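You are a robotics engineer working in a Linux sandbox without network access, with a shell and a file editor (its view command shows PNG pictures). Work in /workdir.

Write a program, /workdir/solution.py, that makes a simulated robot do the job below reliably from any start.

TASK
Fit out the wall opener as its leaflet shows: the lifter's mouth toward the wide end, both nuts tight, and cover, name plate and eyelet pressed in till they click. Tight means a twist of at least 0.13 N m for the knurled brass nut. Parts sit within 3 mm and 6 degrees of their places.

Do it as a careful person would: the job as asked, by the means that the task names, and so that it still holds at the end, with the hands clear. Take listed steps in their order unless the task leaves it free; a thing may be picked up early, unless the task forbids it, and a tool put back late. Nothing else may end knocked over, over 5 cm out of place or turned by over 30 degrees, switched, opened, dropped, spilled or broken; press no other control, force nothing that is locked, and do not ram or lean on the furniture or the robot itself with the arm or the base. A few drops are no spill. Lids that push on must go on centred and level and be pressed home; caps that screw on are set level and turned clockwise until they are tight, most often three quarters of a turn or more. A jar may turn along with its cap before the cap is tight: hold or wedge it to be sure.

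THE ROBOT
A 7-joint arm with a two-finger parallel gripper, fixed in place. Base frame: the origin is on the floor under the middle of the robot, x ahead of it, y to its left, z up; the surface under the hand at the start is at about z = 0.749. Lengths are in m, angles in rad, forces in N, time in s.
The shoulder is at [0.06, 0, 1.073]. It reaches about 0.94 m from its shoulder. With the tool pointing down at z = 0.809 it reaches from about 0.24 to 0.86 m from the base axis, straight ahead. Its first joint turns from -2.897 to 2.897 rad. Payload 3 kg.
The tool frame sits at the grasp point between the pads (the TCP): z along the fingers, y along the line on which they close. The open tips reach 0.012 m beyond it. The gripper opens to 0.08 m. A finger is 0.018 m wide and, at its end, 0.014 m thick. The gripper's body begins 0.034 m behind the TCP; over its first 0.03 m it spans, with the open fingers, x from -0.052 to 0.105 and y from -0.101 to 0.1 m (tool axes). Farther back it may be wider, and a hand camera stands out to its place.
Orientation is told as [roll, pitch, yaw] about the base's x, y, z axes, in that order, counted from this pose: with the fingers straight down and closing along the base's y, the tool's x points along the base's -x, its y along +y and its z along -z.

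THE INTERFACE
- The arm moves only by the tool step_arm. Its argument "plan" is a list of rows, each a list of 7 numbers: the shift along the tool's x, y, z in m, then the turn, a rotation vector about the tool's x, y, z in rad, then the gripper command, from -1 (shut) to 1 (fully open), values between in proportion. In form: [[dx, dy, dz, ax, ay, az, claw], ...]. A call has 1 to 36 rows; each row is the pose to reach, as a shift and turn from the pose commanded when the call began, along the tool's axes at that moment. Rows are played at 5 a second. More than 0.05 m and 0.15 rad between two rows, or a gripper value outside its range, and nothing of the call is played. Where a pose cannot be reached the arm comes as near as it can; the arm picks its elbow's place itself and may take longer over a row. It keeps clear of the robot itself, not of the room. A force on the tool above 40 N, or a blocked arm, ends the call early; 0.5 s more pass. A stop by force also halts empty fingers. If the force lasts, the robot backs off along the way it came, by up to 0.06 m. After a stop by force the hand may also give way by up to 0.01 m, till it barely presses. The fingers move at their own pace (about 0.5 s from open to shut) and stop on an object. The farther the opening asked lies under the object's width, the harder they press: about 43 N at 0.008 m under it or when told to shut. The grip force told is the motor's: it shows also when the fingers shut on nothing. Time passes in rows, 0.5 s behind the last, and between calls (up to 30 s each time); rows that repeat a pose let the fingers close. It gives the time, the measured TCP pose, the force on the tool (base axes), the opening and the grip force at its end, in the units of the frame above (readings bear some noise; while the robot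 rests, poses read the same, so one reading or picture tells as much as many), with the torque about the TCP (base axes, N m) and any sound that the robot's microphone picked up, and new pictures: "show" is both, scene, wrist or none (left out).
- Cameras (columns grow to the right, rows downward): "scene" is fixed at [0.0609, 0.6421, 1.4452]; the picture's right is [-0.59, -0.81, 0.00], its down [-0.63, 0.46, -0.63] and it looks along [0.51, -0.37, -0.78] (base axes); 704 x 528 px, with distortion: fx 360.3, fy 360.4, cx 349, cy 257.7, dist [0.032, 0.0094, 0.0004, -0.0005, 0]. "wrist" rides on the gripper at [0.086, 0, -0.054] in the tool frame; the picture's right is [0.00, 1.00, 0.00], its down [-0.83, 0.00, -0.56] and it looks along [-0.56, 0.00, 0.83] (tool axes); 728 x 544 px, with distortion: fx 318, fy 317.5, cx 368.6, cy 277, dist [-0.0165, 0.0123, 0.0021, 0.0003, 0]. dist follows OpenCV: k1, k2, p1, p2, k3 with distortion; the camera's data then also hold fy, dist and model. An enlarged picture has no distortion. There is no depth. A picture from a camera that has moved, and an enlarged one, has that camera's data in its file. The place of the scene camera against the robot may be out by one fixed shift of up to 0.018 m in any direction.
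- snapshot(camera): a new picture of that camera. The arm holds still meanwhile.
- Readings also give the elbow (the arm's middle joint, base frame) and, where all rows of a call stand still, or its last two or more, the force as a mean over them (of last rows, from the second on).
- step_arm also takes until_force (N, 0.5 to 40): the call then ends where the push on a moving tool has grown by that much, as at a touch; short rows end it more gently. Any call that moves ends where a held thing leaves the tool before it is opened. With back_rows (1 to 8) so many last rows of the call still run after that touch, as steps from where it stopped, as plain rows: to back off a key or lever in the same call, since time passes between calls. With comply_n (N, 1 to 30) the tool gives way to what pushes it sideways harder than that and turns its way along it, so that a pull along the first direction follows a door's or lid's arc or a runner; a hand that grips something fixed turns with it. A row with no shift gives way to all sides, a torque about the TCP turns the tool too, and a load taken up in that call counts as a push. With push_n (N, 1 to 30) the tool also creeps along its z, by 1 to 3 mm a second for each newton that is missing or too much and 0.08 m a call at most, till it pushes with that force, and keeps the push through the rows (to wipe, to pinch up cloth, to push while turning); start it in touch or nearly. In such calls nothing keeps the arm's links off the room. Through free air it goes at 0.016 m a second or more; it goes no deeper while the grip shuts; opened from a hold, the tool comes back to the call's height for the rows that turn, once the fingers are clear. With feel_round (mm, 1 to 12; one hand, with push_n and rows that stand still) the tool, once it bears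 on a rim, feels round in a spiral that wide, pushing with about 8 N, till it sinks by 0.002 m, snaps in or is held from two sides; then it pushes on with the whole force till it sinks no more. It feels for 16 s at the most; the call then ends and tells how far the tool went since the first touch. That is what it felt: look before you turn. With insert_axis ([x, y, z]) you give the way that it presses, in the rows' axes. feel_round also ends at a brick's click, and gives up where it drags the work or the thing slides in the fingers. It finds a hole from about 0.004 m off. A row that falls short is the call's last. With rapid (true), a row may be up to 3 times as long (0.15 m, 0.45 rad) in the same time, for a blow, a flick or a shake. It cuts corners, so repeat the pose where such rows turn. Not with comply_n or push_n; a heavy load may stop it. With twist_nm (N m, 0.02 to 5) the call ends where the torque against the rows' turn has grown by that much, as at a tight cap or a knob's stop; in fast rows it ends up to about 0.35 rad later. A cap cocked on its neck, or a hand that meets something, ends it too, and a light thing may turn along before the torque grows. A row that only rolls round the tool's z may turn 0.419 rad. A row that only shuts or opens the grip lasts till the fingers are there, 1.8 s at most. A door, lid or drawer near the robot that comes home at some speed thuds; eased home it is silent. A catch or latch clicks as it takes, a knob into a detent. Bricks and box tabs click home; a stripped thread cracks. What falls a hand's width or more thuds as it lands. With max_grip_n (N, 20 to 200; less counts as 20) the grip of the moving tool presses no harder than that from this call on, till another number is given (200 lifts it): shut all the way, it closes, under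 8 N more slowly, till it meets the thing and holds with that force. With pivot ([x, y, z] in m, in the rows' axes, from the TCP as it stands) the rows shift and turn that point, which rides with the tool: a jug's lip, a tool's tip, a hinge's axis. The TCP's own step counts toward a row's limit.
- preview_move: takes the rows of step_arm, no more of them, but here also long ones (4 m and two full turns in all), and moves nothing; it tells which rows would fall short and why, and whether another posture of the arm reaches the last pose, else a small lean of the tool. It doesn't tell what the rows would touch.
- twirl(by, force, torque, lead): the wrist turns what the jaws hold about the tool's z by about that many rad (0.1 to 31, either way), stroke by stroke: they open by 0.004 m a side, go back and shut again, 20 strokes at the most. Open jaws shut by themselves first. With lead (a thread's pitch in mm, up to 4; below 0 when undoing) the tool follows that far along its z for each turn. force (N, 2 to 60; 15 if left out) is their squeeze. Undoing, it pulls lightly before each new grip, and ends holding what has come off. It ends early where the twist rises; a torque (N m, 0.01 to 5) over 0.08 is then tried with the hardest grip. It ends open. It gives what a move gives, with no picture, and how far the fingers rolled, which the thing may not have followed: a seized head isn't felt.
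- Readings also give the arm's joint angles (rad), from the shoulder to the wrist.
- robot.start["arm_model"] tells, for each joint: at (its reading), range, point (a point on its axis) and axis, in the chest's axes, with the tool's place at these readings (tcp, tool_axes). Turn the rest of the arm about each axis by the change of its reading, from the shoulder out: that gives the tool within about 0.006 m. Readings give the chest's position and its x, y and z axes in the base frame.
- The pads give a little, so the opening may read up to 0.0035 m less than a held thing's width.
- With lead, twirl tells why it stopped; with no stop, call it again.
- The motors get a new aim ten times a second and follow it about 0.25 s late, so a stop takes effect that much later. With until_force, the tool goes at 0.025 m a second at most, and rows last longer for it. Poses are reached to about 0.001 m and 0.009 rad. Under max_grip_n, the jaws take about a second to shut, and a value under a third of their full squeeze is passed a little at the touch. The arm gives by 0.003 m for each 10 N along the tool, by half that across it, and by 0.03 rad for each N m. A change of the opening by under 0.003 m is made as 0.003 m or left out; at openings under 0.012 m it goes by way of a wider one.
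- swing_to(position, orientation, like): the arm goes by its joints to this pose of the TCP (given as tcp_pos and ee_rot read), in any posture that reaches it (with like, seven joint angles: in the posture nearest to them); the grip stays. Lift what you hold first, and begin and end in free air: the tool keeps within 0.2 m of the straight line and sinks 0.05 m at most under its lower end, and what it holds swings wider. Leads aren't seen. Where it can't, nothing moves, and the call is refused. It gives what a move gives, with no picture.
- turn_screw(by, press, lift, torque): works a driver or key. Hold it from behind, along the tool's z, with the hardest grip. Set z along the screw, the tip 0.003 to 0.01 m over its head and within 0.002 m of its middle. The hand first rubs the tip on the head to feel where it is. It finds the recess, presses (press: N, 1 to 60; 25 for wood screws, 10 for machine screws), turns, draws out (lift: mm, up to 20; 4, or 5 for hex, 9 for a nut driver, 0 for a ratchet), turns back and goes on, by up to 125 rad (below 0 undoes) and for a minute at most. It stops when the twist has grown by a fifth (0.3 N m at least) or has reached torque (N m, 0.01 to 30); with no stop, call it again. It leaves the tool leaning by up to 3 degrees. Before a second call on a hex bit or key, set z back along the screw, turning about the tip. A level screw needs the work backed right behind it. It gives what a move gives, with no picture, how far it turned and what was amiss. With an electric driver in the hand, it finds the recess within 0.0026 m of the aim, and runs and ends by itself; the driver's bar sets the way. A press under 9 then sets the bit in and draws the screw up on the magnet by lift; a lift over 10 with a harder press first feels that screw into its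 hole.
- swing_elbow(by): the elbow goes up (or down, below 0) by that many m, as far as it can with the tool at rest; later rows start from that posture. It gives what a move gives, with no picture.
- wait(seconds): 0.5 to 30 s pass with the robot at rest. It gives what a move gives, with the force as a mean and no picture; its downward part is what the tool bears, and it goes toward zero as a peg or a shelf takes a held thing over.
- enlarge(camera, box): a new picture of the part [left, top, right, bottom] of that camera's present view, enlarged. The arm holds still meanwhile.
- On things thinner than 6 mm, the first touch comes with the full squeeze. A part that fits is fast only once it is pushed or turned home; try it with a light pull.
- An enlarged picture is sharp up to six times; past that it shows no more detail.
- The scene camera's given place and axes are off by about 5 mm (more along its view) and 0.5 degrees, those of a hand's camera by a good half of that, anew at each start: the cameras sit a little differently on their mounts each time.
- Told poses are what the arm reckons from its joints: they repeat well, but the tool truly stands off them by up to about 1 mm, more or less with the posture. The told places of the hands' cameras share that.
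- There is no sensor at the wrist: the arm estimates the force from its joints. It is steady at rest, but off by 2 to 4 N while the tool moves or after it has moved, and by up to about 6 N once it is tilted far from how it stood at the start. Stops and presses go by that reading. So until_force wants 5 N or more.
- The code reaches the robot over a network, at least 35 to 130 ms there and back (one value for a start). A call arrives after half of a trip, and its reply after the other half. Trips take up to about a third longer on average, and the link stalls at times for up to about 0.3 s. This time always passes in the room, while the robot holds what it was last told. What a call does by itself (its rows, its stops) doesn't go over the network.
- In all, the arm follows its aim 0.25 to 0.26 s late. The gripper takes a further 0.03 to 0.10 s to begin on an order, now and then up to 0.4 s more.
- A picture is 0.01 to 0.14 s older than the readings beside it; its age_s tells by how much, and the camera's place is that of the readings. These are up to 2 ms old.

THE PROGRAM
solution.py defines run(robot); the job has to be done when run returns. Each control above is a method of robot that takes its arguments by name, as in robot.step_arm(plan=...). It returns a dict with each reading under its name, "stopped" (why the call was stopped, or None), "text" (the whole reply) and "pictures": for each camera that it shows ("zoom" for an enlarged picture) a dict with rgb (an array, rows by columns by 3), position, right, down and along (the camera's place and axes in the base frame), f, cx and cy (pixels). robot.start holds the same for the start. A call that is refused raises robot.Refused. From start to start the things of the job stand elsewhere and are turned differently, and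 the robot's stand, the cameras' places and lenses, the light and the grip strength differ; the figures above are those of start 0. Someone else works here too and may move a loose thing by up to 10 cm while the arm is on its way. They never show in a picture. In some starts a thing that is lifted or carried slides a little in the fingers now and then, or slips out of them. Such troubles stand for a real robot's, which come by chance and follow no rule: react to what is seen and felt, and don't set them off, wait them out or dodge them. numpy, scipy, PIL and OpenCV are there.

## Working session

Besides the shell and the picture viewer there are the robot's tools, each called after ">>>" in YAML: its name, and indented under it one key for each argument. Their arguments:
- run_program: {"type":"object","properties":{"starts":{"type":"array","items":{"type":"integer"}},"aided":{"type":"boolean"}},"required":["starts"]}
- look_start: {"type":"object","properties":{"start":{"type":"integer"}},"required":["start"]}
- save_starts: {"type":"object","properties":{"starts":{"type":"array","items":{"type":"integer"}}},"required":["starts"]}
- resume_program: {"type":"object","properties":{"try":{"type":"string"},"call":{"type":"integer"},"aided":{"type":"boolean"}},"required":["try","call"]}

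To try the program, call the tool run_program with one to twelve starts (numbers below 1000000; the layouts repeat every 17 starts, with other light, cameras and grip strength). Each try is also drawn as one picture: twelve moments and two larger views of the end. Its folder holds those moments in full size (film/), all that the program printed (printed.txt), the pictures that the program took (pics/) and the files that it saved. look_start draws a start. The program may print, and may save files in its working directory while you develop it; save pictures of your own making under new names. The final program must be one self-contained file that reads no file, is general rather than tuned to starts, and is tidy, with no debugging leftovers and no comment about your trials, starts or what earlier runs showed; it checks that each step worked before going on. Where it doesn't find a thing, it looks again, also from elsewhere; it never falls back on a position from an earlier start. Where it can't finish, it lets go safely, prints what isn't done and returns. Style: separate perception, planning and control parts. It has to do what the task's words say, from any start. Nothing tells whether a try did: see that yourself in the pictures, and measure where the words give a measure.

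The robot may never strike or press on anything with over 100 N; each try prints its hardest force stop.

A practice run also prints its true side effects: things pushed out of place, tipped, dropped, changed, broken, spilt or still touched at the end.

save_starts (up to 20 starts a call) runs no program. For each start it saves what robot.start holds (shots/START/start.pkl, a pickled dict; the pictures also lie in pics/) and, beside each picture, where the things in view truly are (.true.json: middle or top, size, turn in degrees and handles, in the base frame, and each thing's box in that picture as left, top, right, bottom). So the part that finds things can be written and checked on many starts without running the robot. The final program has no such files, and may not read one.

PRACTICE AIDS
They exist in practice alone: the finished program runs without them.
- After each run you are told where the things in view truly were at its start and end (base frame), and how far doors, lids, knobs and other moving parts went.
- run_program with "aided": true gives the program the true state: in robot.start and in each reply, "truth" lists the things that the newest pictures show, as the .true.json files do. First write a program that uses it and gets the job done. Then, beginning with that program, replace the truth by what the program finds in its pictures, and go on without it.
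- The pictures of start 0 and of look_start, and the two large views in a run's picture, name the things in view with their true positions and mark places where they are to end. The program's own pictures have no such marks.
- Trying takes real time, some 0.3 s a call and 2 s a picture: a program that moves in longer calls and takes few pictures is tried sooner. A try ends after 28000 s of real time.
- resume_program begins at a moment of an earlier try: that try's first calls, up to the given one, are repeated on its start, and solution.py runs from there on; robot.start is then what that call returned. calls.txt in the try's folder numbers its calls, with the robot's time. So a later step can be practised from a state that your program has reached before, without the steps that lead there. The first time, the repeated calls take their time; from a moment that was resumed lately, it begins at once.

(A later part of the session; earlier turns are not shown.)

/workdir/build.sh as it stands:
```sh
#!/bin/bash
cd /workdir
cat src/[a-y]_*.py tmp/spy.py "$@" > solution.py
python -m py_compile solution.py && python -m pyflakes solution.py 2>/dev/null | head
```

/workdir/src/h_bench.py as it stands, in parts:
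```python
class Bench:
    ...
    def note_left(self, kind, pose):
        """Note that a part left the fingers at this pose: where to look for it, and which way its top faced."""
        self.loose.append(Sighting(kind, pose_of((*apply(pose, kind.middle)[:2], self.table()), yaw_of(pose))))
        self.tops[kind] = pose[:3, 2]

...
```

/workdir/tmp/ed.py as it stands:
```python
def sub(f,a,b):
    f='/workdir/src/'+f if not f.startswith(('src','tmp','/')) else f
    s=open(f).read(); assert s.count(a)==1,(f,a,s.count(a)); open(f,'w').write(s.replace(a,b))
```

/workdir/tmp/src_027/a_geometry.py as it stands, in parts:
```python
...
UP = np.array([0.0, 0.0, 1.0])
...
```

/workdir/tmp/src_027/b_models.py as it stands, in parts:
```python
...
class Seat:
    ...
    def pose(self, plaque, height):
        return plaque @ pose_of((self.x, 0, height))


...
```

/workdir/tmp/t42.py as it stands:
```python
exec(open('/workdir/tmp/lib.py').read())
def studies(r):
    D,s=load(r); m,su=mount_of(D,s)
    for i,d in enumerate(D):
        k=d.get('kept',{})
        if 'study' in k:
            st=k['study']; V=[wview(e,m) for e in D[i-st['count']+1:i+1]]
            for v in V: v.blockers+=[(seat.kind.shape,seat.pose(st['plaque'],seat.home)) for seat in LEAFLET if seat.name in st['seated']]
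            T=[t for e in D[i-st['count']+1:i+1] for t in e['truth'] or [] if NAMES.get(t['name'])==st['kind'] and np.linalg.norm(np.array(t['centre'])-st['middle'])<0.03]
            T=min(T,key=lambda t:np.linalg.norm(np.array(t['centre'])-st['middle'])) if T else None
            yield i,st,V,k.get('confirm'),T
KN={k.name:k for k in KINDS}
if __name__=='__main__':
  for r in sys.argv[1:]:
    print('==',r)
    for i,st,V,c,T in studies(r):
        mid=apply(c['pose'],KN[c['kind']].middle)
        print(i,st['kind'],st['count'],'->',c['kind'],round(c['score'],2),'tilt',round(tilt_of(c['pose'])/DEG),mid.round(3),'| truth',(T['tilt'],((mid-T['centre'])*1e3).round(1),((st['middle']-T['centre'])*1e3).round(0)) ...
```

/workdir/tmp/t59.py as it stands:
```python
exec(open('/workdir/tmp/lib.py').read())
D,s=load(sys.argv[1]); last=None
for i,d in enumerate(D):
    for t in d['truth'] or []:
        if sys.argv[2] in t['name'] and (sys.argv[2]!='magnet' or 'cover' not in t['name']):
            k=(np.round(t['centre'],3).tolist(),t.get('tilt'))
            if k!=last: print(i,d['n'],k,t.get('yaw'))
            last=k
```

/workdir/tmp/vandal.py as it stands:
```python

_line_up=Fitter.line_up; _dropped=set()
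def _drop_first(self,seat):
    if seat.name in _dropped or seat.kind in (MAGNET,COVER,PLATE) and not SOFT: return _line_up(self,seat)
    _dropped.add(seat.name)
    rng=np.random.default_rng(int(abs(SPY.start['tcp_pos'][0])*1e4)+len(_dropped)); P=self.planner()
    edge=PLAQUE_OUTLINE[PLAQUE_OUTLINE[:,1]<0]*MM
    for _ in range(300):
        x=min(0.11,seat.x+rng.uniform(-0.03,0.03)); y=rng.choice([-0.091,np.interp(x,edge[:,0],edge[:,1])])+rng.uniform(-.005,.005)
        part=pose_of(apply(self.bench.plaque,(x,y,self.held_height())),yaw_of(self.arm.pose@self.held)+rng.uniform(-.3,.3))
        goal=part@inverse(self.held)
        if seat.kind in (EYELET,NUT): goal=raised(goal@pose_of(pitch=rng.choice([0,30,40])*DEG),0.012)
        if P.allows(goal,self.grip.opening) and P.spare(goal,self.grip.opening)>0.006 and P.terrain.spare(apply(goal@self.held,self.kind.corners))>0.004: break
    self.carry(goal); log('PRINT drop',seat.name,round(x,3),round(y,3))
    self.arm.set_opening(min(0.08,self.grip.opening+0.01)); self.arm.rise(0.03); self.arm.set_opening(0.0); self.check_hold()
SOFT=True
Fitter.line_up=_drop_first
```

View /workdir/tmp/o.png

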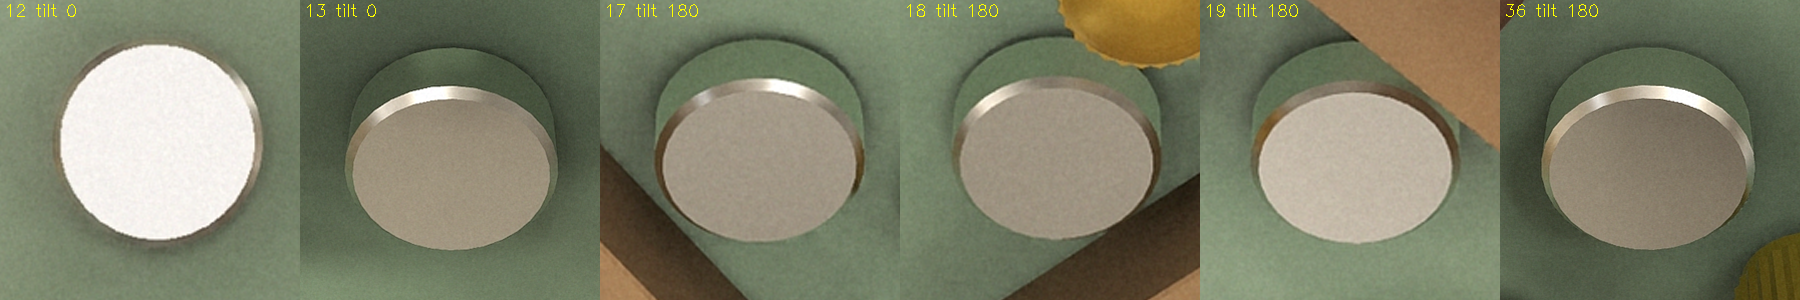

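```bash
cd /workdir && cat > tmp/e1.py <<'EOF'
exec(open('tmp/ed.py').read())
sub('h_bench.py','''        """Note that a part left the fingers at this pose: where to look for it, and which way its top faced."""''',
'''        """Note that a part left the fingers at this pose: where to look for it, and which way its top faced.
        One that was left nearly on edge and falls over is taken to have fallen top up."""''')
sub('h_bench.py','self.tops[kind] = pose[:3, 2]','self.tops[kind] = pose[:3, 2] + 0.35 * UP')
EOF
python tmp/e1.py; ./build.sh tmp/vandal.py
```

```text
(no output)
```

>>> run_program:
  starts: [12,7,8,25,38,42]
  aided: true

```text
start 12: the program ran to its end; ended at 1902 s after 901 calls; force stops 0; side effects: none; picture: runs/030_start12/film.png
truly, at the start (base frame, m): pot magnet middle [0.531, 0.406, 0.745], turned 61.0 degrees; hooded iron lifter middle [0.326, 0.463, 0.752], turned 89.0 degrees; walnut magnet cover middle [0.55, 0.48, 0.748], turned -23.0 degrees; green name plate middle [0.248, 0.454, 0.747], turned 69.0 degrees; brass hanging eyelet middle [0.24, 0.565, 0.748], turned 107.0 degrees; knurled brass nut middle [0.478, 0.506, 0.748], turned 69.0 degrees; knurled brass nut middle [0.472, 0.46, 0.748], turned -39.0 degrees
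truly, at the end (base frame, m): hooded iron lifter middle [0.404, 0.631, 0.781], turned -1.0 degrees; walnut magnet cover middle [0.491, 0.629, 0.772], turned 4.0 degrees; green name plate middle [0.547, 0.629, 0.771], turned 0.0 degrees; brass hanging eyelet middle [0.322, 0.631, 0.769], turned -16.0 degrees; knurled brass nut middle [0.439, 0.63, 0.783], turned -73.0 degrees; knurled brass nut middle [0.367, 0.63, 0.783], turned -117.0 degrees; opener plaque middle [0.439, 0.63, 0.766], turned 0.0 degrees; leaflet middle [0.44, 0.899, 0.873], turned 0.0 degrees; caddy end panel middle [0.695, 0.485, 0.808], turned 90.0 degrees; caddy cross divider middle [0.695, 0.665, 0.779], turned 90.0 degrees; caddy end panel middle [0.74, 0.643, 0.808], turned 90.0 degrees; shipping label middle [0.06, 0.655, 0.815], turned 0.0 degrees; caddy cross divider middle [0.74, 0.463, 0.779], turned 90.0 degrees
truly, parts that move: brown carton right wall turns from 90 (shut) to 0 (open) degrees: 2 at the start, 2 to 2 on the way, 2 at the end; brown carton right bottom flap turns from 90 (shut) to 0 (open) degrees: -0 at the start, -0 to -0 on the way, -0 at the end; brown carton right top flap turns from 90 (shut) to 0 (open) degrees: -0 at the start, -0 to -0 on the way, -0 at the end; brown carton back bottom flap turns from 90 (shut) to 0 (open) degrees: 0 at the start, 0 to 0 on the way, 0 at the end
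Setback: the magnet slipped out of the fingers.
Setback: the magnet slipped out of the fingers.
Setback: the magnet cannot be reached.
Setback: the cover slipped out of the fingers.
Setback: the name plate slipped out of the fingers.
Setback: the eyelet slipped out of the fingers.
Setback: the lifter slipped out of the fingers.
Setback: the lifter slipped out of the fingers.
Setback: the nut slipped out of the fingers.
Setback: the nut slipped out of the fingers.
Setback: the nut slipped out of the fingers.
The wall opener is fitted out.

start 7: the program ran to its end; ended at 1853 s after 916 calls; force stops 0; side effects: none; picture: runs/030_start7/film.png
truly, at the start (base frame, m): pot magnet middle [0.37, 0.729, 0.745], turned 66.0 degrees; hooded iron lifter middle [0.362, 0.642, 0.752], turned -163.0 degrees; walnut magnet cover middle [0.429, 0.405, 0.748], turned -172.0 degrees; green name plate middle [0.356, 0.546, 0.747], turned -93.0 degrees; brass hanging eyelet middle [0.461, 0.582, 0.748], turned -86.0 degrees; knurled brass nut middle [0.382, 0.476, 0.748], turned -164.0 degrees; knurled brass nut middle [0.353, 0.386, 0.748], turned 119.0 degrees; walnut slat middle [0.5, 0.103, 0.758], turned -90.0 degrees; walnut slat middle [0.5, 0.065, 0.758], turned -90.0 degrees; pine slat middle [0.5, 0.14, 0.758], turned -90.0 degrees; pine slat middle [0.5, 0.028, 0.758], turned -90.0 degrees; pine slat middle [0.5, 0.178, 0.758], turned -90.0 degrees; caddy cross divider middle [0.413, 0.26, 0.779], turned 0.0 degrees; pine slat middle [0.5, 0.215, 0.758], turned -90.0 degrees; caddy end panel middle [0.435, 0.305, 0.808], turned 0.0 degrees; caddy end panel middle [0.593, 0.26, 0.808], turned 0.0 degrees
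truly, at the end (base frame, m): hooded iron lifter middle [0.362, 0.642, 0.752], turned -163.0 degrees; walnut magnet cover middle [0.58, 0.507, 0.772], turned 55.0 degrees; green name plate middle [0.581, 0.451, 0.771], turned -90.0 degrees; brass hanging eyelet middle [0.599, 0.739, 0.748], turned -61.0 degrees; knurled brass nut middle [0.381, 0.476, 0.748], turned -164.0 degrees; knurled brass nut middle [0.353, 0.386, 0.748], turned 119.0 degrees; opener plaque middle [0.58, 0.559, 0.766], turned -90.0 degrees; caddy end panel middle [0.435, 0.305, 0.808], turned 0.0 degrees; caddy cross divider middle [0.615, 0.305, 0.779], turned 0.0 degrees; leaflet middle [0.841, 0.56, 0.873], turned -91.0 degrees; caddy end panel middle [0.593, 0.26, 0.808], turned 0.0 degrees; caddy cross divider middle [0.413, 0.26, 0.779], turned 0.0 degrees; pine slat middle [0.5, 0.215, 0.758], turned -90.0 degrees
truly, parts that move: brown carton right bottom flap turns from 90 (shut) to 0 (open) degrees: -0 at the start, -0 to -0 on the way, -0 at the end; brown carton right wall turns from 90 (shut) to 0 (open) degrees: 2 at the start, 2 to 2 on the way, 2 at the end; brown carton back bottom flap turns from 90 (shut) to 0 (open) degrees: 0 at the start, 0 to 0 on the way, 0 at the end
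Setback: the magnet slipped out of the fingers.
Setback: the cover slipped out of the fingers.
Setback: the cover did not click.
Setback: the name plate slipped out of the fingers.
Setback: the name plate did not click.
Setback: the eyelet slipped out of the fingers.
Setback: the hand cannot get there.
Setback: the hand cannot get there.
Setback: no eyelet can be made out.
Setback: the hand cannot get there.
Setback: no eyelet can be made out.
Setback: no eyelet can be made out.
Setback: no eyelet can be made out.
Setback: no eyelet can be made out.
Not done: eyelet, lifter, first nut, second nut.

start 8: the program ran to its end; ended at 2348 s after 1047 calls; force stops 0; side effects: none; picture: runs/030_start8/film.png
truly, at the start (base frame, m): pot magnet middle [0.459, 0.448, 0.745], turned -115.0 degrees; hooded iron lifter middle [0.465, 0.545, 0.752], turned -92.0 degrees; walnut magnet cover middle [0.408, 0.389, 0.748], turned -162.0 degrees; green name plate middle [0.496, 0.381, 0.747], turned -145.0 degrees; brass hanging eyelet middle [0.433, 0.681, 0.748], turned 23.0 degrees; knurled brass nut middle [0.478, 0.725, 0.748], turned -24.0 degrees; knurled brass nut middle [0.387, 0.462, 0.748], turned 47.0 degrees; caddy end panel middle [0.485, 0.305, 0.808], turned 0.0 degrees; caddy cross divider middle [0.463, 0.26, 0.779], turned 0.0 degrees; pine slat middle [0.55, 0.216, 0.758], turned -90.0 degrees; pine slat middle [0.55, 0.178, 0.758], turned -90.0 degrees; caddy end panel middle [0.643, 0.26, 0.808], turned 0.0 degrees; pine slat middle [0.55, 0.141, 0.758], turned -90.0 degrees; caddy cross divider middle [0.665, 0.305, 0.779], turned 0.0 degrees; walnut slat middle [0.55, 0.103, 0.758], turned -90.0 degrees; walnut slat middle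 [0.55, 0.066, 0.758], turned -90.0 degrees
truly, at the end (base frame, m): hooded iron lifter middle [0.63, 0.597, 0.781], turned -91.0 degrees; walnut magnet cover middle [0.63, 0.509, 0.772], turned -139.0 degrees; green name plate middle [0.629, 0.453, 0.771], turned -90.0 degrees; brass hanging eyelet middle [0.631, 0.678, 0.769], turned -160.0 degrees; knurled brass nut middle [0.63, 0.561, 0.783], turned 58.0 degrees; knurled brass nut middle [0.63, 0.633, 0.783], turned -165.0 degrees; opener plaque middle [0.63, 0.561, 0.766], turned -90.0 degrees; caddy end panel middle [0.485, 0.305, 0.808], turned 0.0 degrees; leaflet middle [0.881, 0.562, 0.873], turned -92.0 degrees; caddy cross divider middle [0.665, 0.305, 0.779], turned 0.0 degrees; caddy end panel middle [0.643, 0.26, 0.808], turned 0.0 degrees; caddy cross divider middle [0.463, 0.26, 0.779], turned 0.0 degrees; pine slat middle [0.55, 0.216, 0.758], turned -90.0 degrees
truly, parts that move: brown carton right bottom flap turns from 90 (shut) to 0 (open) degrees: -0 at the start, -0 to -0 on the way, -0 at the end; brown carton right wall turns from 90 (shut) to 0 (open) degrees: 2 at the start, 2 to 2 on the way, 2 at the end; brown carton right top flap turns from 90 (shut) to 0 (open) degrees: -0 at the start, -0 to -0 on the way, -0 at the end
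Setback: the magnet slipped out of the fingers.
Setback: the cover slipped out of the fingers.
Setback: the cover did not click.
Setback: the name plate slipped out of the fingers.
Setback: the eyelet slipped out of the fingers.
Setback: the arm was stopped while it carried the eyelet.
Setback: the lifter slipped out of the fingers.
Setback: the nut slipped out of the fingers.
Setback: the nut slipped out of the fingers.
Setback: the nut slipped out of the fingers.
The wall opener is fitted out.

start 25: the program ran to its end; ended at 549 s after 258 calls; force stops 0; side effects: none; picture: runs/030_start25/film.png
truly, at the start (base frame, m): pot magnet middle [0.459, 0.448, 0.745], turned -115.0 degrees; hooded iron lifter middle [0.465, 0.544, 0.752], turned -92.0 degrees; walnut magnet cover middle [0.408, 0.389, 0.748], turned -162.0 degrees; green name plate middle [0.496, 0.381, 0.747], turned -145.0 degrees; brass hanging eyelet middle [0.433, 0.681, 0.748], turned 23.0 degrees; knurled brass nut middle [0.387, 0.461, 0.748], turned 47.0 degrees
truly, at the end (base frame, m): pot magnet middle [0.553, 0.496, 0.77], turned -112.0 degrees; hooded iron lifter middle [0.465, 0.544, 0.752], turned -92.0 degrees; walnut magnet cover middle [0.408, 0.389, 0.748], turned -162.0 degrees; green name plate middle [0.496, 0.381, 0.747], turned -145.0 degrees; brass hanging eyelet middle [0.433, 0.681, 0.748], turned 23.0 degrees; knurled brass nut middle [0.478, 0.725, 0.748], turned -24.0 degrees; knurled brass nut middle [0.387, 0.461, 0.748], turned 47.0 degrees; opener plaque middle [0.63, 0.56, 0.766], turned -90.0 degrees; caddy end panel middle [0.485, 0.305, 0.808], turned 0.0 degrees; leaflet middle [0.881, 0.562, 0.873], turned -92.0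 degrees; caddy cross divider middle [0.665, 0.305, 0.779], turned 0.0 degrees; caddy end panel middle [0.643, 0.26, 0.808], turned 0.0 degrees; caddy cross divider middle [0.463, 0.26, 0.779], turned 0.0 degrees; pine slat middle [0.55, 0.215, 0.758], turned -90.0 degrees
Setback: the magnet slipped out of the fingers.
Setback: no magnet can be made out.
Setback: no magnet can be made out.
Setback: no magnet can be made out.
Setback: no magnet can be made out.
Setback: no magnet can be made out.
Setback: no magnet can be made out.
Setback: no magnet can be made out.
Setback: no magnet can be made out.
Not done: magnet, cover, name plate, eyelet, lifter, first nut, second nut.

start 38: the program ran to its end; ended at 1570 s after 711 calls; force stops 0; side effects: none; picture: runs/030_start38/film.png
truly, at the start (base frame, m): pot magnet middle [0.553, 0.342, 0.745], turned 153.0 degrees; hooded iron lifter middle [0.366, 0.555, 0.752], turned -90.0 degrees; walnut magnet cover middle [0.546, 0.42, 0.748], turned -163.0 degrees; green name plate middle [0.44, 0.4, 0.747], turned -135.0 degrees; brass hanging eyelet middle [0.441, 0.67, 0.748], turned -147.0 degrees; knurled brass nut middle [0.46, 0.483, 0.748], turned 150.0 degrees; knurled brass nut middle [0.629, 0.349, 0.748], turned 80.0 degrees; caddy cross divider middle [0.709, 0.228, 0.779], turned 45.0 degrees; caddy end panel middle [0.693, 0.276, 0.808], turned 45.0 degrees
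truly, at the end (base frame, m): hooded iron lifter middle [0.366, 0.555, 0.752], turned -90.0 degrees; walnut magnet cover middle [0.652, 0.522, 0.772], turned 57.0 degrees; green name plate middle [0.593, 0.424, 0.761], turned -132.0 degrees; brass hanging eyelet middle [0.441, 0.67, 0.748], turned -147.0 degrees; knurled brass nut middle [0.46, 0.483, 0.748], turned 150.0 degrees; knurled brass nut middle [0.629, 0.349, 0.748], turned 80.0 degrees; opener plaque middle [0.615, 0.558, 0.766], turned -45.0 degrees; caddy end panel middle [0.693, 0.276, 0.808], turned 45.0 degrees; caddy cross divider middle [0.82, 0.403, 0.779], turned 45.0 degrees; leaflet middle [0.805, 0.749, 0.873], turned -45.0 degrees; caddy end panel middle [0.837, 0.356, 0.808], turned 45.0 degrees; caddy cross divider middle [0.709, 0.228, 0.779], turned 45.0 degrees
truly, parts that move: brown carton right bottom flap turns from 90 (shut) to 0 (open) degrees: -0 at the start, -0 to -0 on the way, -0 at the end; brown carton back bottom flap turns from 90 (shut) to 0 (open) degrees: 0 at the start, 0 to 0 on the way, 0 at the end; brown carton right wall turns from 90 (shut) to 0 (open) degrees: 2 at the start, 2 to 2 on the way, 2 at the end; brown carton back wall turns from 90 (shut) to 0 (open) degrees: 178 at the start, 178 to 178 on the way, 178 at the end
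Setback: the magnet slipped out of the fingers.
Setback: the cover slipped out of the fingers.
Setback: the cover slipped out of the fingers.
Setback: the name plate slipped out of the fingers.
Setback: the tumbled name plate cannot be reached.
Setback: the tumbled name plate cannot be reached.
Setback: the tumbled name plate cannot be reached.
Setback: no name plate can be made out.
Setback: no name plate can be made out.
Setback: no name plate can be made out.
Setback: the tumbled name plate cannot be reached.
Setback: no name plate can be made out.
Not done: name plate, eyelet, lifter, first nut, second nut.

start 42: the program ran to its end; ended at 1675 s after 721 calls; force stops 1, the hardest at 40 N; side effects: none; picture: runs/030_start42/film.png
truly, at the start (base frame, m): pot magnet middle [0.459, 0.448, 0.745], turned -115.0 degrees; hooded iron lifter middle [0.465, 0.545, 0.752], turned -92.0 degrees; walnut magnet cover middle [0.408, 0.389, 0.748], turned -162.0 degrees; green name plate middle [0.496, 0.381, 0.747], turned -145.0 degrees; brass hanging eyelet middle [0.433, 0.681, 0.748], turned 23.0 degrees; knurled brass nut middle [0.478, 0.725, 0.748], turned -24.0 degrees; knurled brass nut middle [0.387, 0.462, 0.748], turned 47.0 degrees; caddy end panel middle [0.485, 0.305, 0.808], turned 0.0 degrees; caddy cross divider middle [0.463, 0.26, 0.779], turned 0.0 degrees; pine slat middle [0.55, 0.216, 0.758], turned -90.0 degrees; pine slat middle [0.55, 0.178, 0.758], turned -90.0 degrees; caddy end panel middle [0.643, 0.26, 0.808], turned 0.0 degrees; pine slat middle [0.55, 0.141, 0.758], turned -90.0 degrees; walnut slat middle [0.55, 0.103, 0.758], turned -90.0 degrees; walnut slat middle [0.55, 0.066, 0.758], turned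 -90.0 degrees; pine slat middle [0.55, 0.028, 0.758], turned -90.0 degrees
truly, at the end (base frame, m): hooded iron lifter middle [0.63, 0.596, 0.781], turned -90.0 degrees; walnut magnet cover middle [0.63, 0.507, 0.772], turned 174.0 degrees; green name plate middle [0.629, 0.451, 0.771], turned -90.0 degrees; brass hanging eyelet middle [0.63, 0.676, 0.769], turned -134.0 degrees; knurled brass nut middle [0.63, 0.631, 0.783], turned 0.0 degrees; knurled brass nut middle [0.63, 0.559, 0.783], turned 45.0 degrees; opener plaque middle [0.63, 0.559, 0.766], turned -90.0 degrees; caddy end panel middle [0.485, 0.305, 0.808], turned 0.0 degrees; caddy cross divider middle [0.665, 0.305, 0.779], turned 0.0 degrees; leaflet middle [0.881, 0.562, 0.873], turned -92.0 degrees; caddy end panel middle [0.643, 0.26, 0.808], turned 0.0 degrees; caddy cross divider middle [0.463, 0.26, 0.779], turned 0.0 degrees; pine slat middle [0.55, 0.216, 0.758], turned -90.0 degrees
truly, parts that move: brown carton right bottom flap turns from 90 (shut) to 0 (open) degrees: -0 at the start, -0 to -0 on the way, -0 at the end; brown carton right wall turns from 90 (shut) to 0 (open) degrees: 2 at the start, 2 to 2 on the way, 2 at the end; brown carton right top flap turns from 90 (shut) to 0 (open) degrees: -0 at the start, -0 to -0 on the way, -0 at the end
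Setback: the magnet slipped out of the fingers.
Setback: the cover slipped out of the fingers.
Setback: the name plate slipped out of the fingers.
Setback: the eyelet slipped out of the fingers.
Setback: the lifter slipped out of the fingers.
Setback: the nut slipped out of the fingers.
Setback: the nut slipped out of the fingers.
The wall opener is fitted out.
```

```bash
cd /workdir && for a in "7 eyelet" "25 magnet" "38 plate"; do set -- $a; echo "== $1 $2"; python tmp/t59.py 030_start$1 $2 | tr '\n' ';'; echo; grep "PRINT dislodge" runs/030_start$1/log.txt | tr '\n' ';'; echo; done; python tmp/t42.py 030_start7 | grep eyelet | grep -v "truth None" | head -n 6;  python tmp/t42.py 030_start25 | head -n 8; python tmp/t42.py 030_start38 | grep "plate" | grep -v "truth None" | head -n 8; grep -A7 "PRINT dislodge" runs/030_start38/log.txt | grep "step_ 2[0-9]" | cut -c1-200 | head; grep -B3 "stopped while it carried" runs/030_start8/log.txt | cut -c1-330
```

```text
== 7 eyelet
0 1 ([0.461, 0.582, 0.748], 0) -86.0;58 228 ([0.462, 0.581, 0.748], 0) -85.0;125 503 ([0.599, 0.739, 0.748], 180) -61.0;
PRINT dislodge eyelet [0.6   0.738 0.757] [0.05  0.023 0.   ];PRINT dislodge eyelet [0.599 0.738 0.757] [0.05  0.023 0.   ];PRINT dislodge eyelet [0.599 0.739 0.757] [0.05  0.023 0.   ];
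== 25 magnet
0 1 ([0.459, 0.448, 0.745], 0) -115.0;14 43 ([0.553, 0.496, 0.77], 55) -112.0;

== 38 plate
0 1 ([0.44, 0.4, 0.747], 0) -135.0;62 224 ([0.602, 0.425, 0.763], 85) -135.0;68 246 ([0.597, 0.424, 0.762], 89) -136.0;83 289 ([0.597, 0.424, 0.762], 90) -138.0;89 312 ([0.596, 0.423, 0.761], 90) -138.0;120 382 ([0.594, 0.425, 0.761], 90) -129.0;164 481 ([0.593, 0.424, 0.761], 90) -130.0;
PRINT dislodge name plate [0.601 0.426 0.794] [-0.055  0.005  0.   ];PRINT dislodge name plate [0.596 0.425 0.789] [-0.055  0.005  0.   ];PRINT dislodge name plate [0.596 0.424 0.789] [-0.055  0.005  0.   ];PRINT dislodge name plate [0.597 0.426 0.79 ] [-0.055  0.005  0.   ];PRINT dislodge name plate [0.594 0.427 0.788] [-0.055  0.005  0.   ];PRINT dislodge name plate [0.594 0.427 0.788] [-0.055  0.005  0.   ];PRINT dislodge name plate [0.593 0.425 0.788] [-0.055  0.005  0.   ];PRINT dislodge name plate [0.594 0.426 0.788] [-0.055  0.005  0.   ];
== 030_start25
67 name plate 4 -> name plate 0.58 tilt 85 [0.601 0.426 0.763] | truth (85, array([-0.8,  1.2,  0.3]), array([ -2.,  -8., -16.]))
82 name plate 4 -> name plate 0.49 tilt 90 [0.596 0.425 0.761] | truth (89, array([-0.9,  1.2, -0.6]), array([  1.,  -9., -15.]))
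88 name plate 4 -> name plate 0.53 tilt 90 [0.596 0.424 0.761] | truth (90, array([-1.2,  0.4, -0.8]), array([  1.,  -7., -15.]))
94 name plate 4 -> name plate 0.35 tilt 91 [0.597 0.426 0.759] | truth (90, array([ 1. ,  3.2, -2. ]), array([  1.,  -7., -14.]))
134 name plate 4 -> name plate 0.4 tilt 88 [0.594 0.427 0.759] | truth (90, array([ 0.1,  1.8, -2. ]), array([ -7.,  -1., -14.]))
169 name plate 4 -> name plate 0.39 tilt 88 [0.594 0.427 0.758] | truth (90, array([ 1.2,  2.9, -3. ]), array([ -3.,  -0., -14.]))
210 name plate 4 -> name plate 0.38 tilt 88 [0.595 0.426 0.758] | truth (90, array([ 2. ,  2.2, -3.1]), array([ -5.,  -1., -14.]))
224 name plate 4 -> name plate 0.53 tilt 90 [0.593 0.425 0.761] | truth (90, array([-0.5,  1. , -0.3]), array([  3.,  -9., -14.]))
   #240 step_ 22 {'push_n': 5, 'insert_axis': [-0.0, -0.0, 1.0]} 435.5 [0.5461, 0.4312, 0.7771] [ 0.   0.2 89.8] F [-1.  -1.   1.2] Tz 0.26 0.0 33.4 [ 0.7  0.7  0.   1.8 -0.1  0.6 -0.8]  
   #282 step_ 22 {'push_n': 5, 'insert_axis': [-0.0, -0.0, 1.0]} 518.6 [0.5412, 0.4307, 0.7685] [-0.1  0.1 89.9] F [-1.2 -1.1  1.7] Tz 0.28 0.0 24.6 [ 0.7  0.7  0.   1.8 -0.1  0.6 -0.8]  
   #305 step_ 22 {'push_n': 5, 'insert_axis': [-0.0, -0.0, 1.0]} 570.8 [0.5411, 0.4288, 0.7639] [-0.3  0.1 90. ] F [-1.2  0.5 -1.5] Tz 0.35 0.0 33.0 [ 0.7  0.8  0.   1.8 -0.   0.6 -0.8]  
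   #376 step_ 22 {'push_n': 5, 'insert_axis': [-0.0, -0.0, 1.0]} 746.2 [0.5424, 0.4309, 0.7788] [ 0.  -0.1 89.9] F [ 0.3 -0.6  1.2] Tz 0.24 0.0 31.9 [ 0.7  0.7  0.   1.8 -0.   0.6 -0.8]  
   #474 step_ 23 {'push_n': 5, 'insert_axis': [-0.0, -0.0, 1.0]} 985.9 [0.5392, 0.4322, 0.7675] [ 0.  -0.1 89.9] F [-1.3 -2.   0.9] Tz 0.39 0.0 33.5 [ 0.7  0.7  0.   1.8 -0.   0.6 -0.8]  
   #563 step_ 22 {'push_n': 5, 'insert_axis': [-0.0, -0.0, 1.0]} 1208.3 [0.5392, 0.4318, 0.7669] [-0.1  0.  90. ] F [-1.2 -1.9 -0.2] Tz 0.25 0.0 33.5 [ 0.7  0.8  0.   1.8 -0.   0.6 -0.8]  
   #614 step_ 22 {'push_n': 5, 'insert_axis': [-0.0, -0.0, 1.0]} 1341.2 [0.5373, 0.4298, 0.7603] [ 0.  -0.2 90.2] F [-0.6  0.1 -0.4] Tz 0.27 0.0 29.9 [ 0.7  0.8  0.   1.8 -0.   0.6 -0.8]  
   #705 step_ 23 {'push_n': 5, 'insert_axis': [-0.0, -0.0, 1.0]} 1560.5 [0.5392, 0.4306, 0.768] [-0.2  0.  90.1] F [-0.8 -0.2  0. ] Tz 0.29 0.0 28.5 [ 0.7  0.7  0.   1.8 -0.   0.6 -0.8]  
   #404 step_ 2 {'max_grip_n': 200} 799.3 [0.6107, 0.6599, 0.7943] [ 1.000e-01  4.290e+01 -1.081e+02] F [ 0.6 -0.2  1.5] Tz 0.09 0.0227 37.7   
   #405 step_ 36  805.1 [0.5456, 0.5771, 0.8101] [  0.2  42.7 -26.9] F [-1.7 -2.   0.1] Tz -0.14 0.0227 37.2 [ 0.7  1.4 -0.2  0.5  0.8  1.6  1. ]  {'out of reach, approached as far as the arm can': 'row 21 (row 21: the arm is stretched; short by 0.001 m and 0'}
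   #406 step_ 27  806.1 [0.5453, 0.5763, 0.8098] [  0.2  42.7 -26.5] F [-3.3 -2.6 -0.1] Tz -0.3 0.0227 36.6 [ 0.7  1.5 -0.1  0.4  0.8  1.6  1.1]  {'out of reach, approached as far as the arm can': 'row 1 (row 1: the arm is stretched; short by 0.001 m and 0.1'}
PRINT Setback: the arm was stopped while it carried the eyelet.
```

```bash
cd /workdir && wc -l src/*.py && cat build.sh && ls tries 2>/dev/null | tail -5; ls
```

```text
   188 src/a_geometry.py
   141 src/b_models.py
   180 src/c_view.py
    24 src/d_scan.py
    48 src/e_stereo.py
   218 src/f_parts.py
    51 src/g_eyes.py
   163 src/h_bench.py
   111 src/m_kinematics.py
    78 src/n_terrain.py
   298 src/o_planner.py
   118 src/p_arm.py
   471 src/q_job.py
  2089 total
#!/bin/bash
cd /workdir
cat src/[a-y]_*.py tmp/spy.py "$@" > solution.py
python -m py_compile solution.py && python -m pyflakes solution.py 2>/dev/null | head
__pycache__
build.sh
pics
runs
shots
solution.py
src
start0
tmp
```

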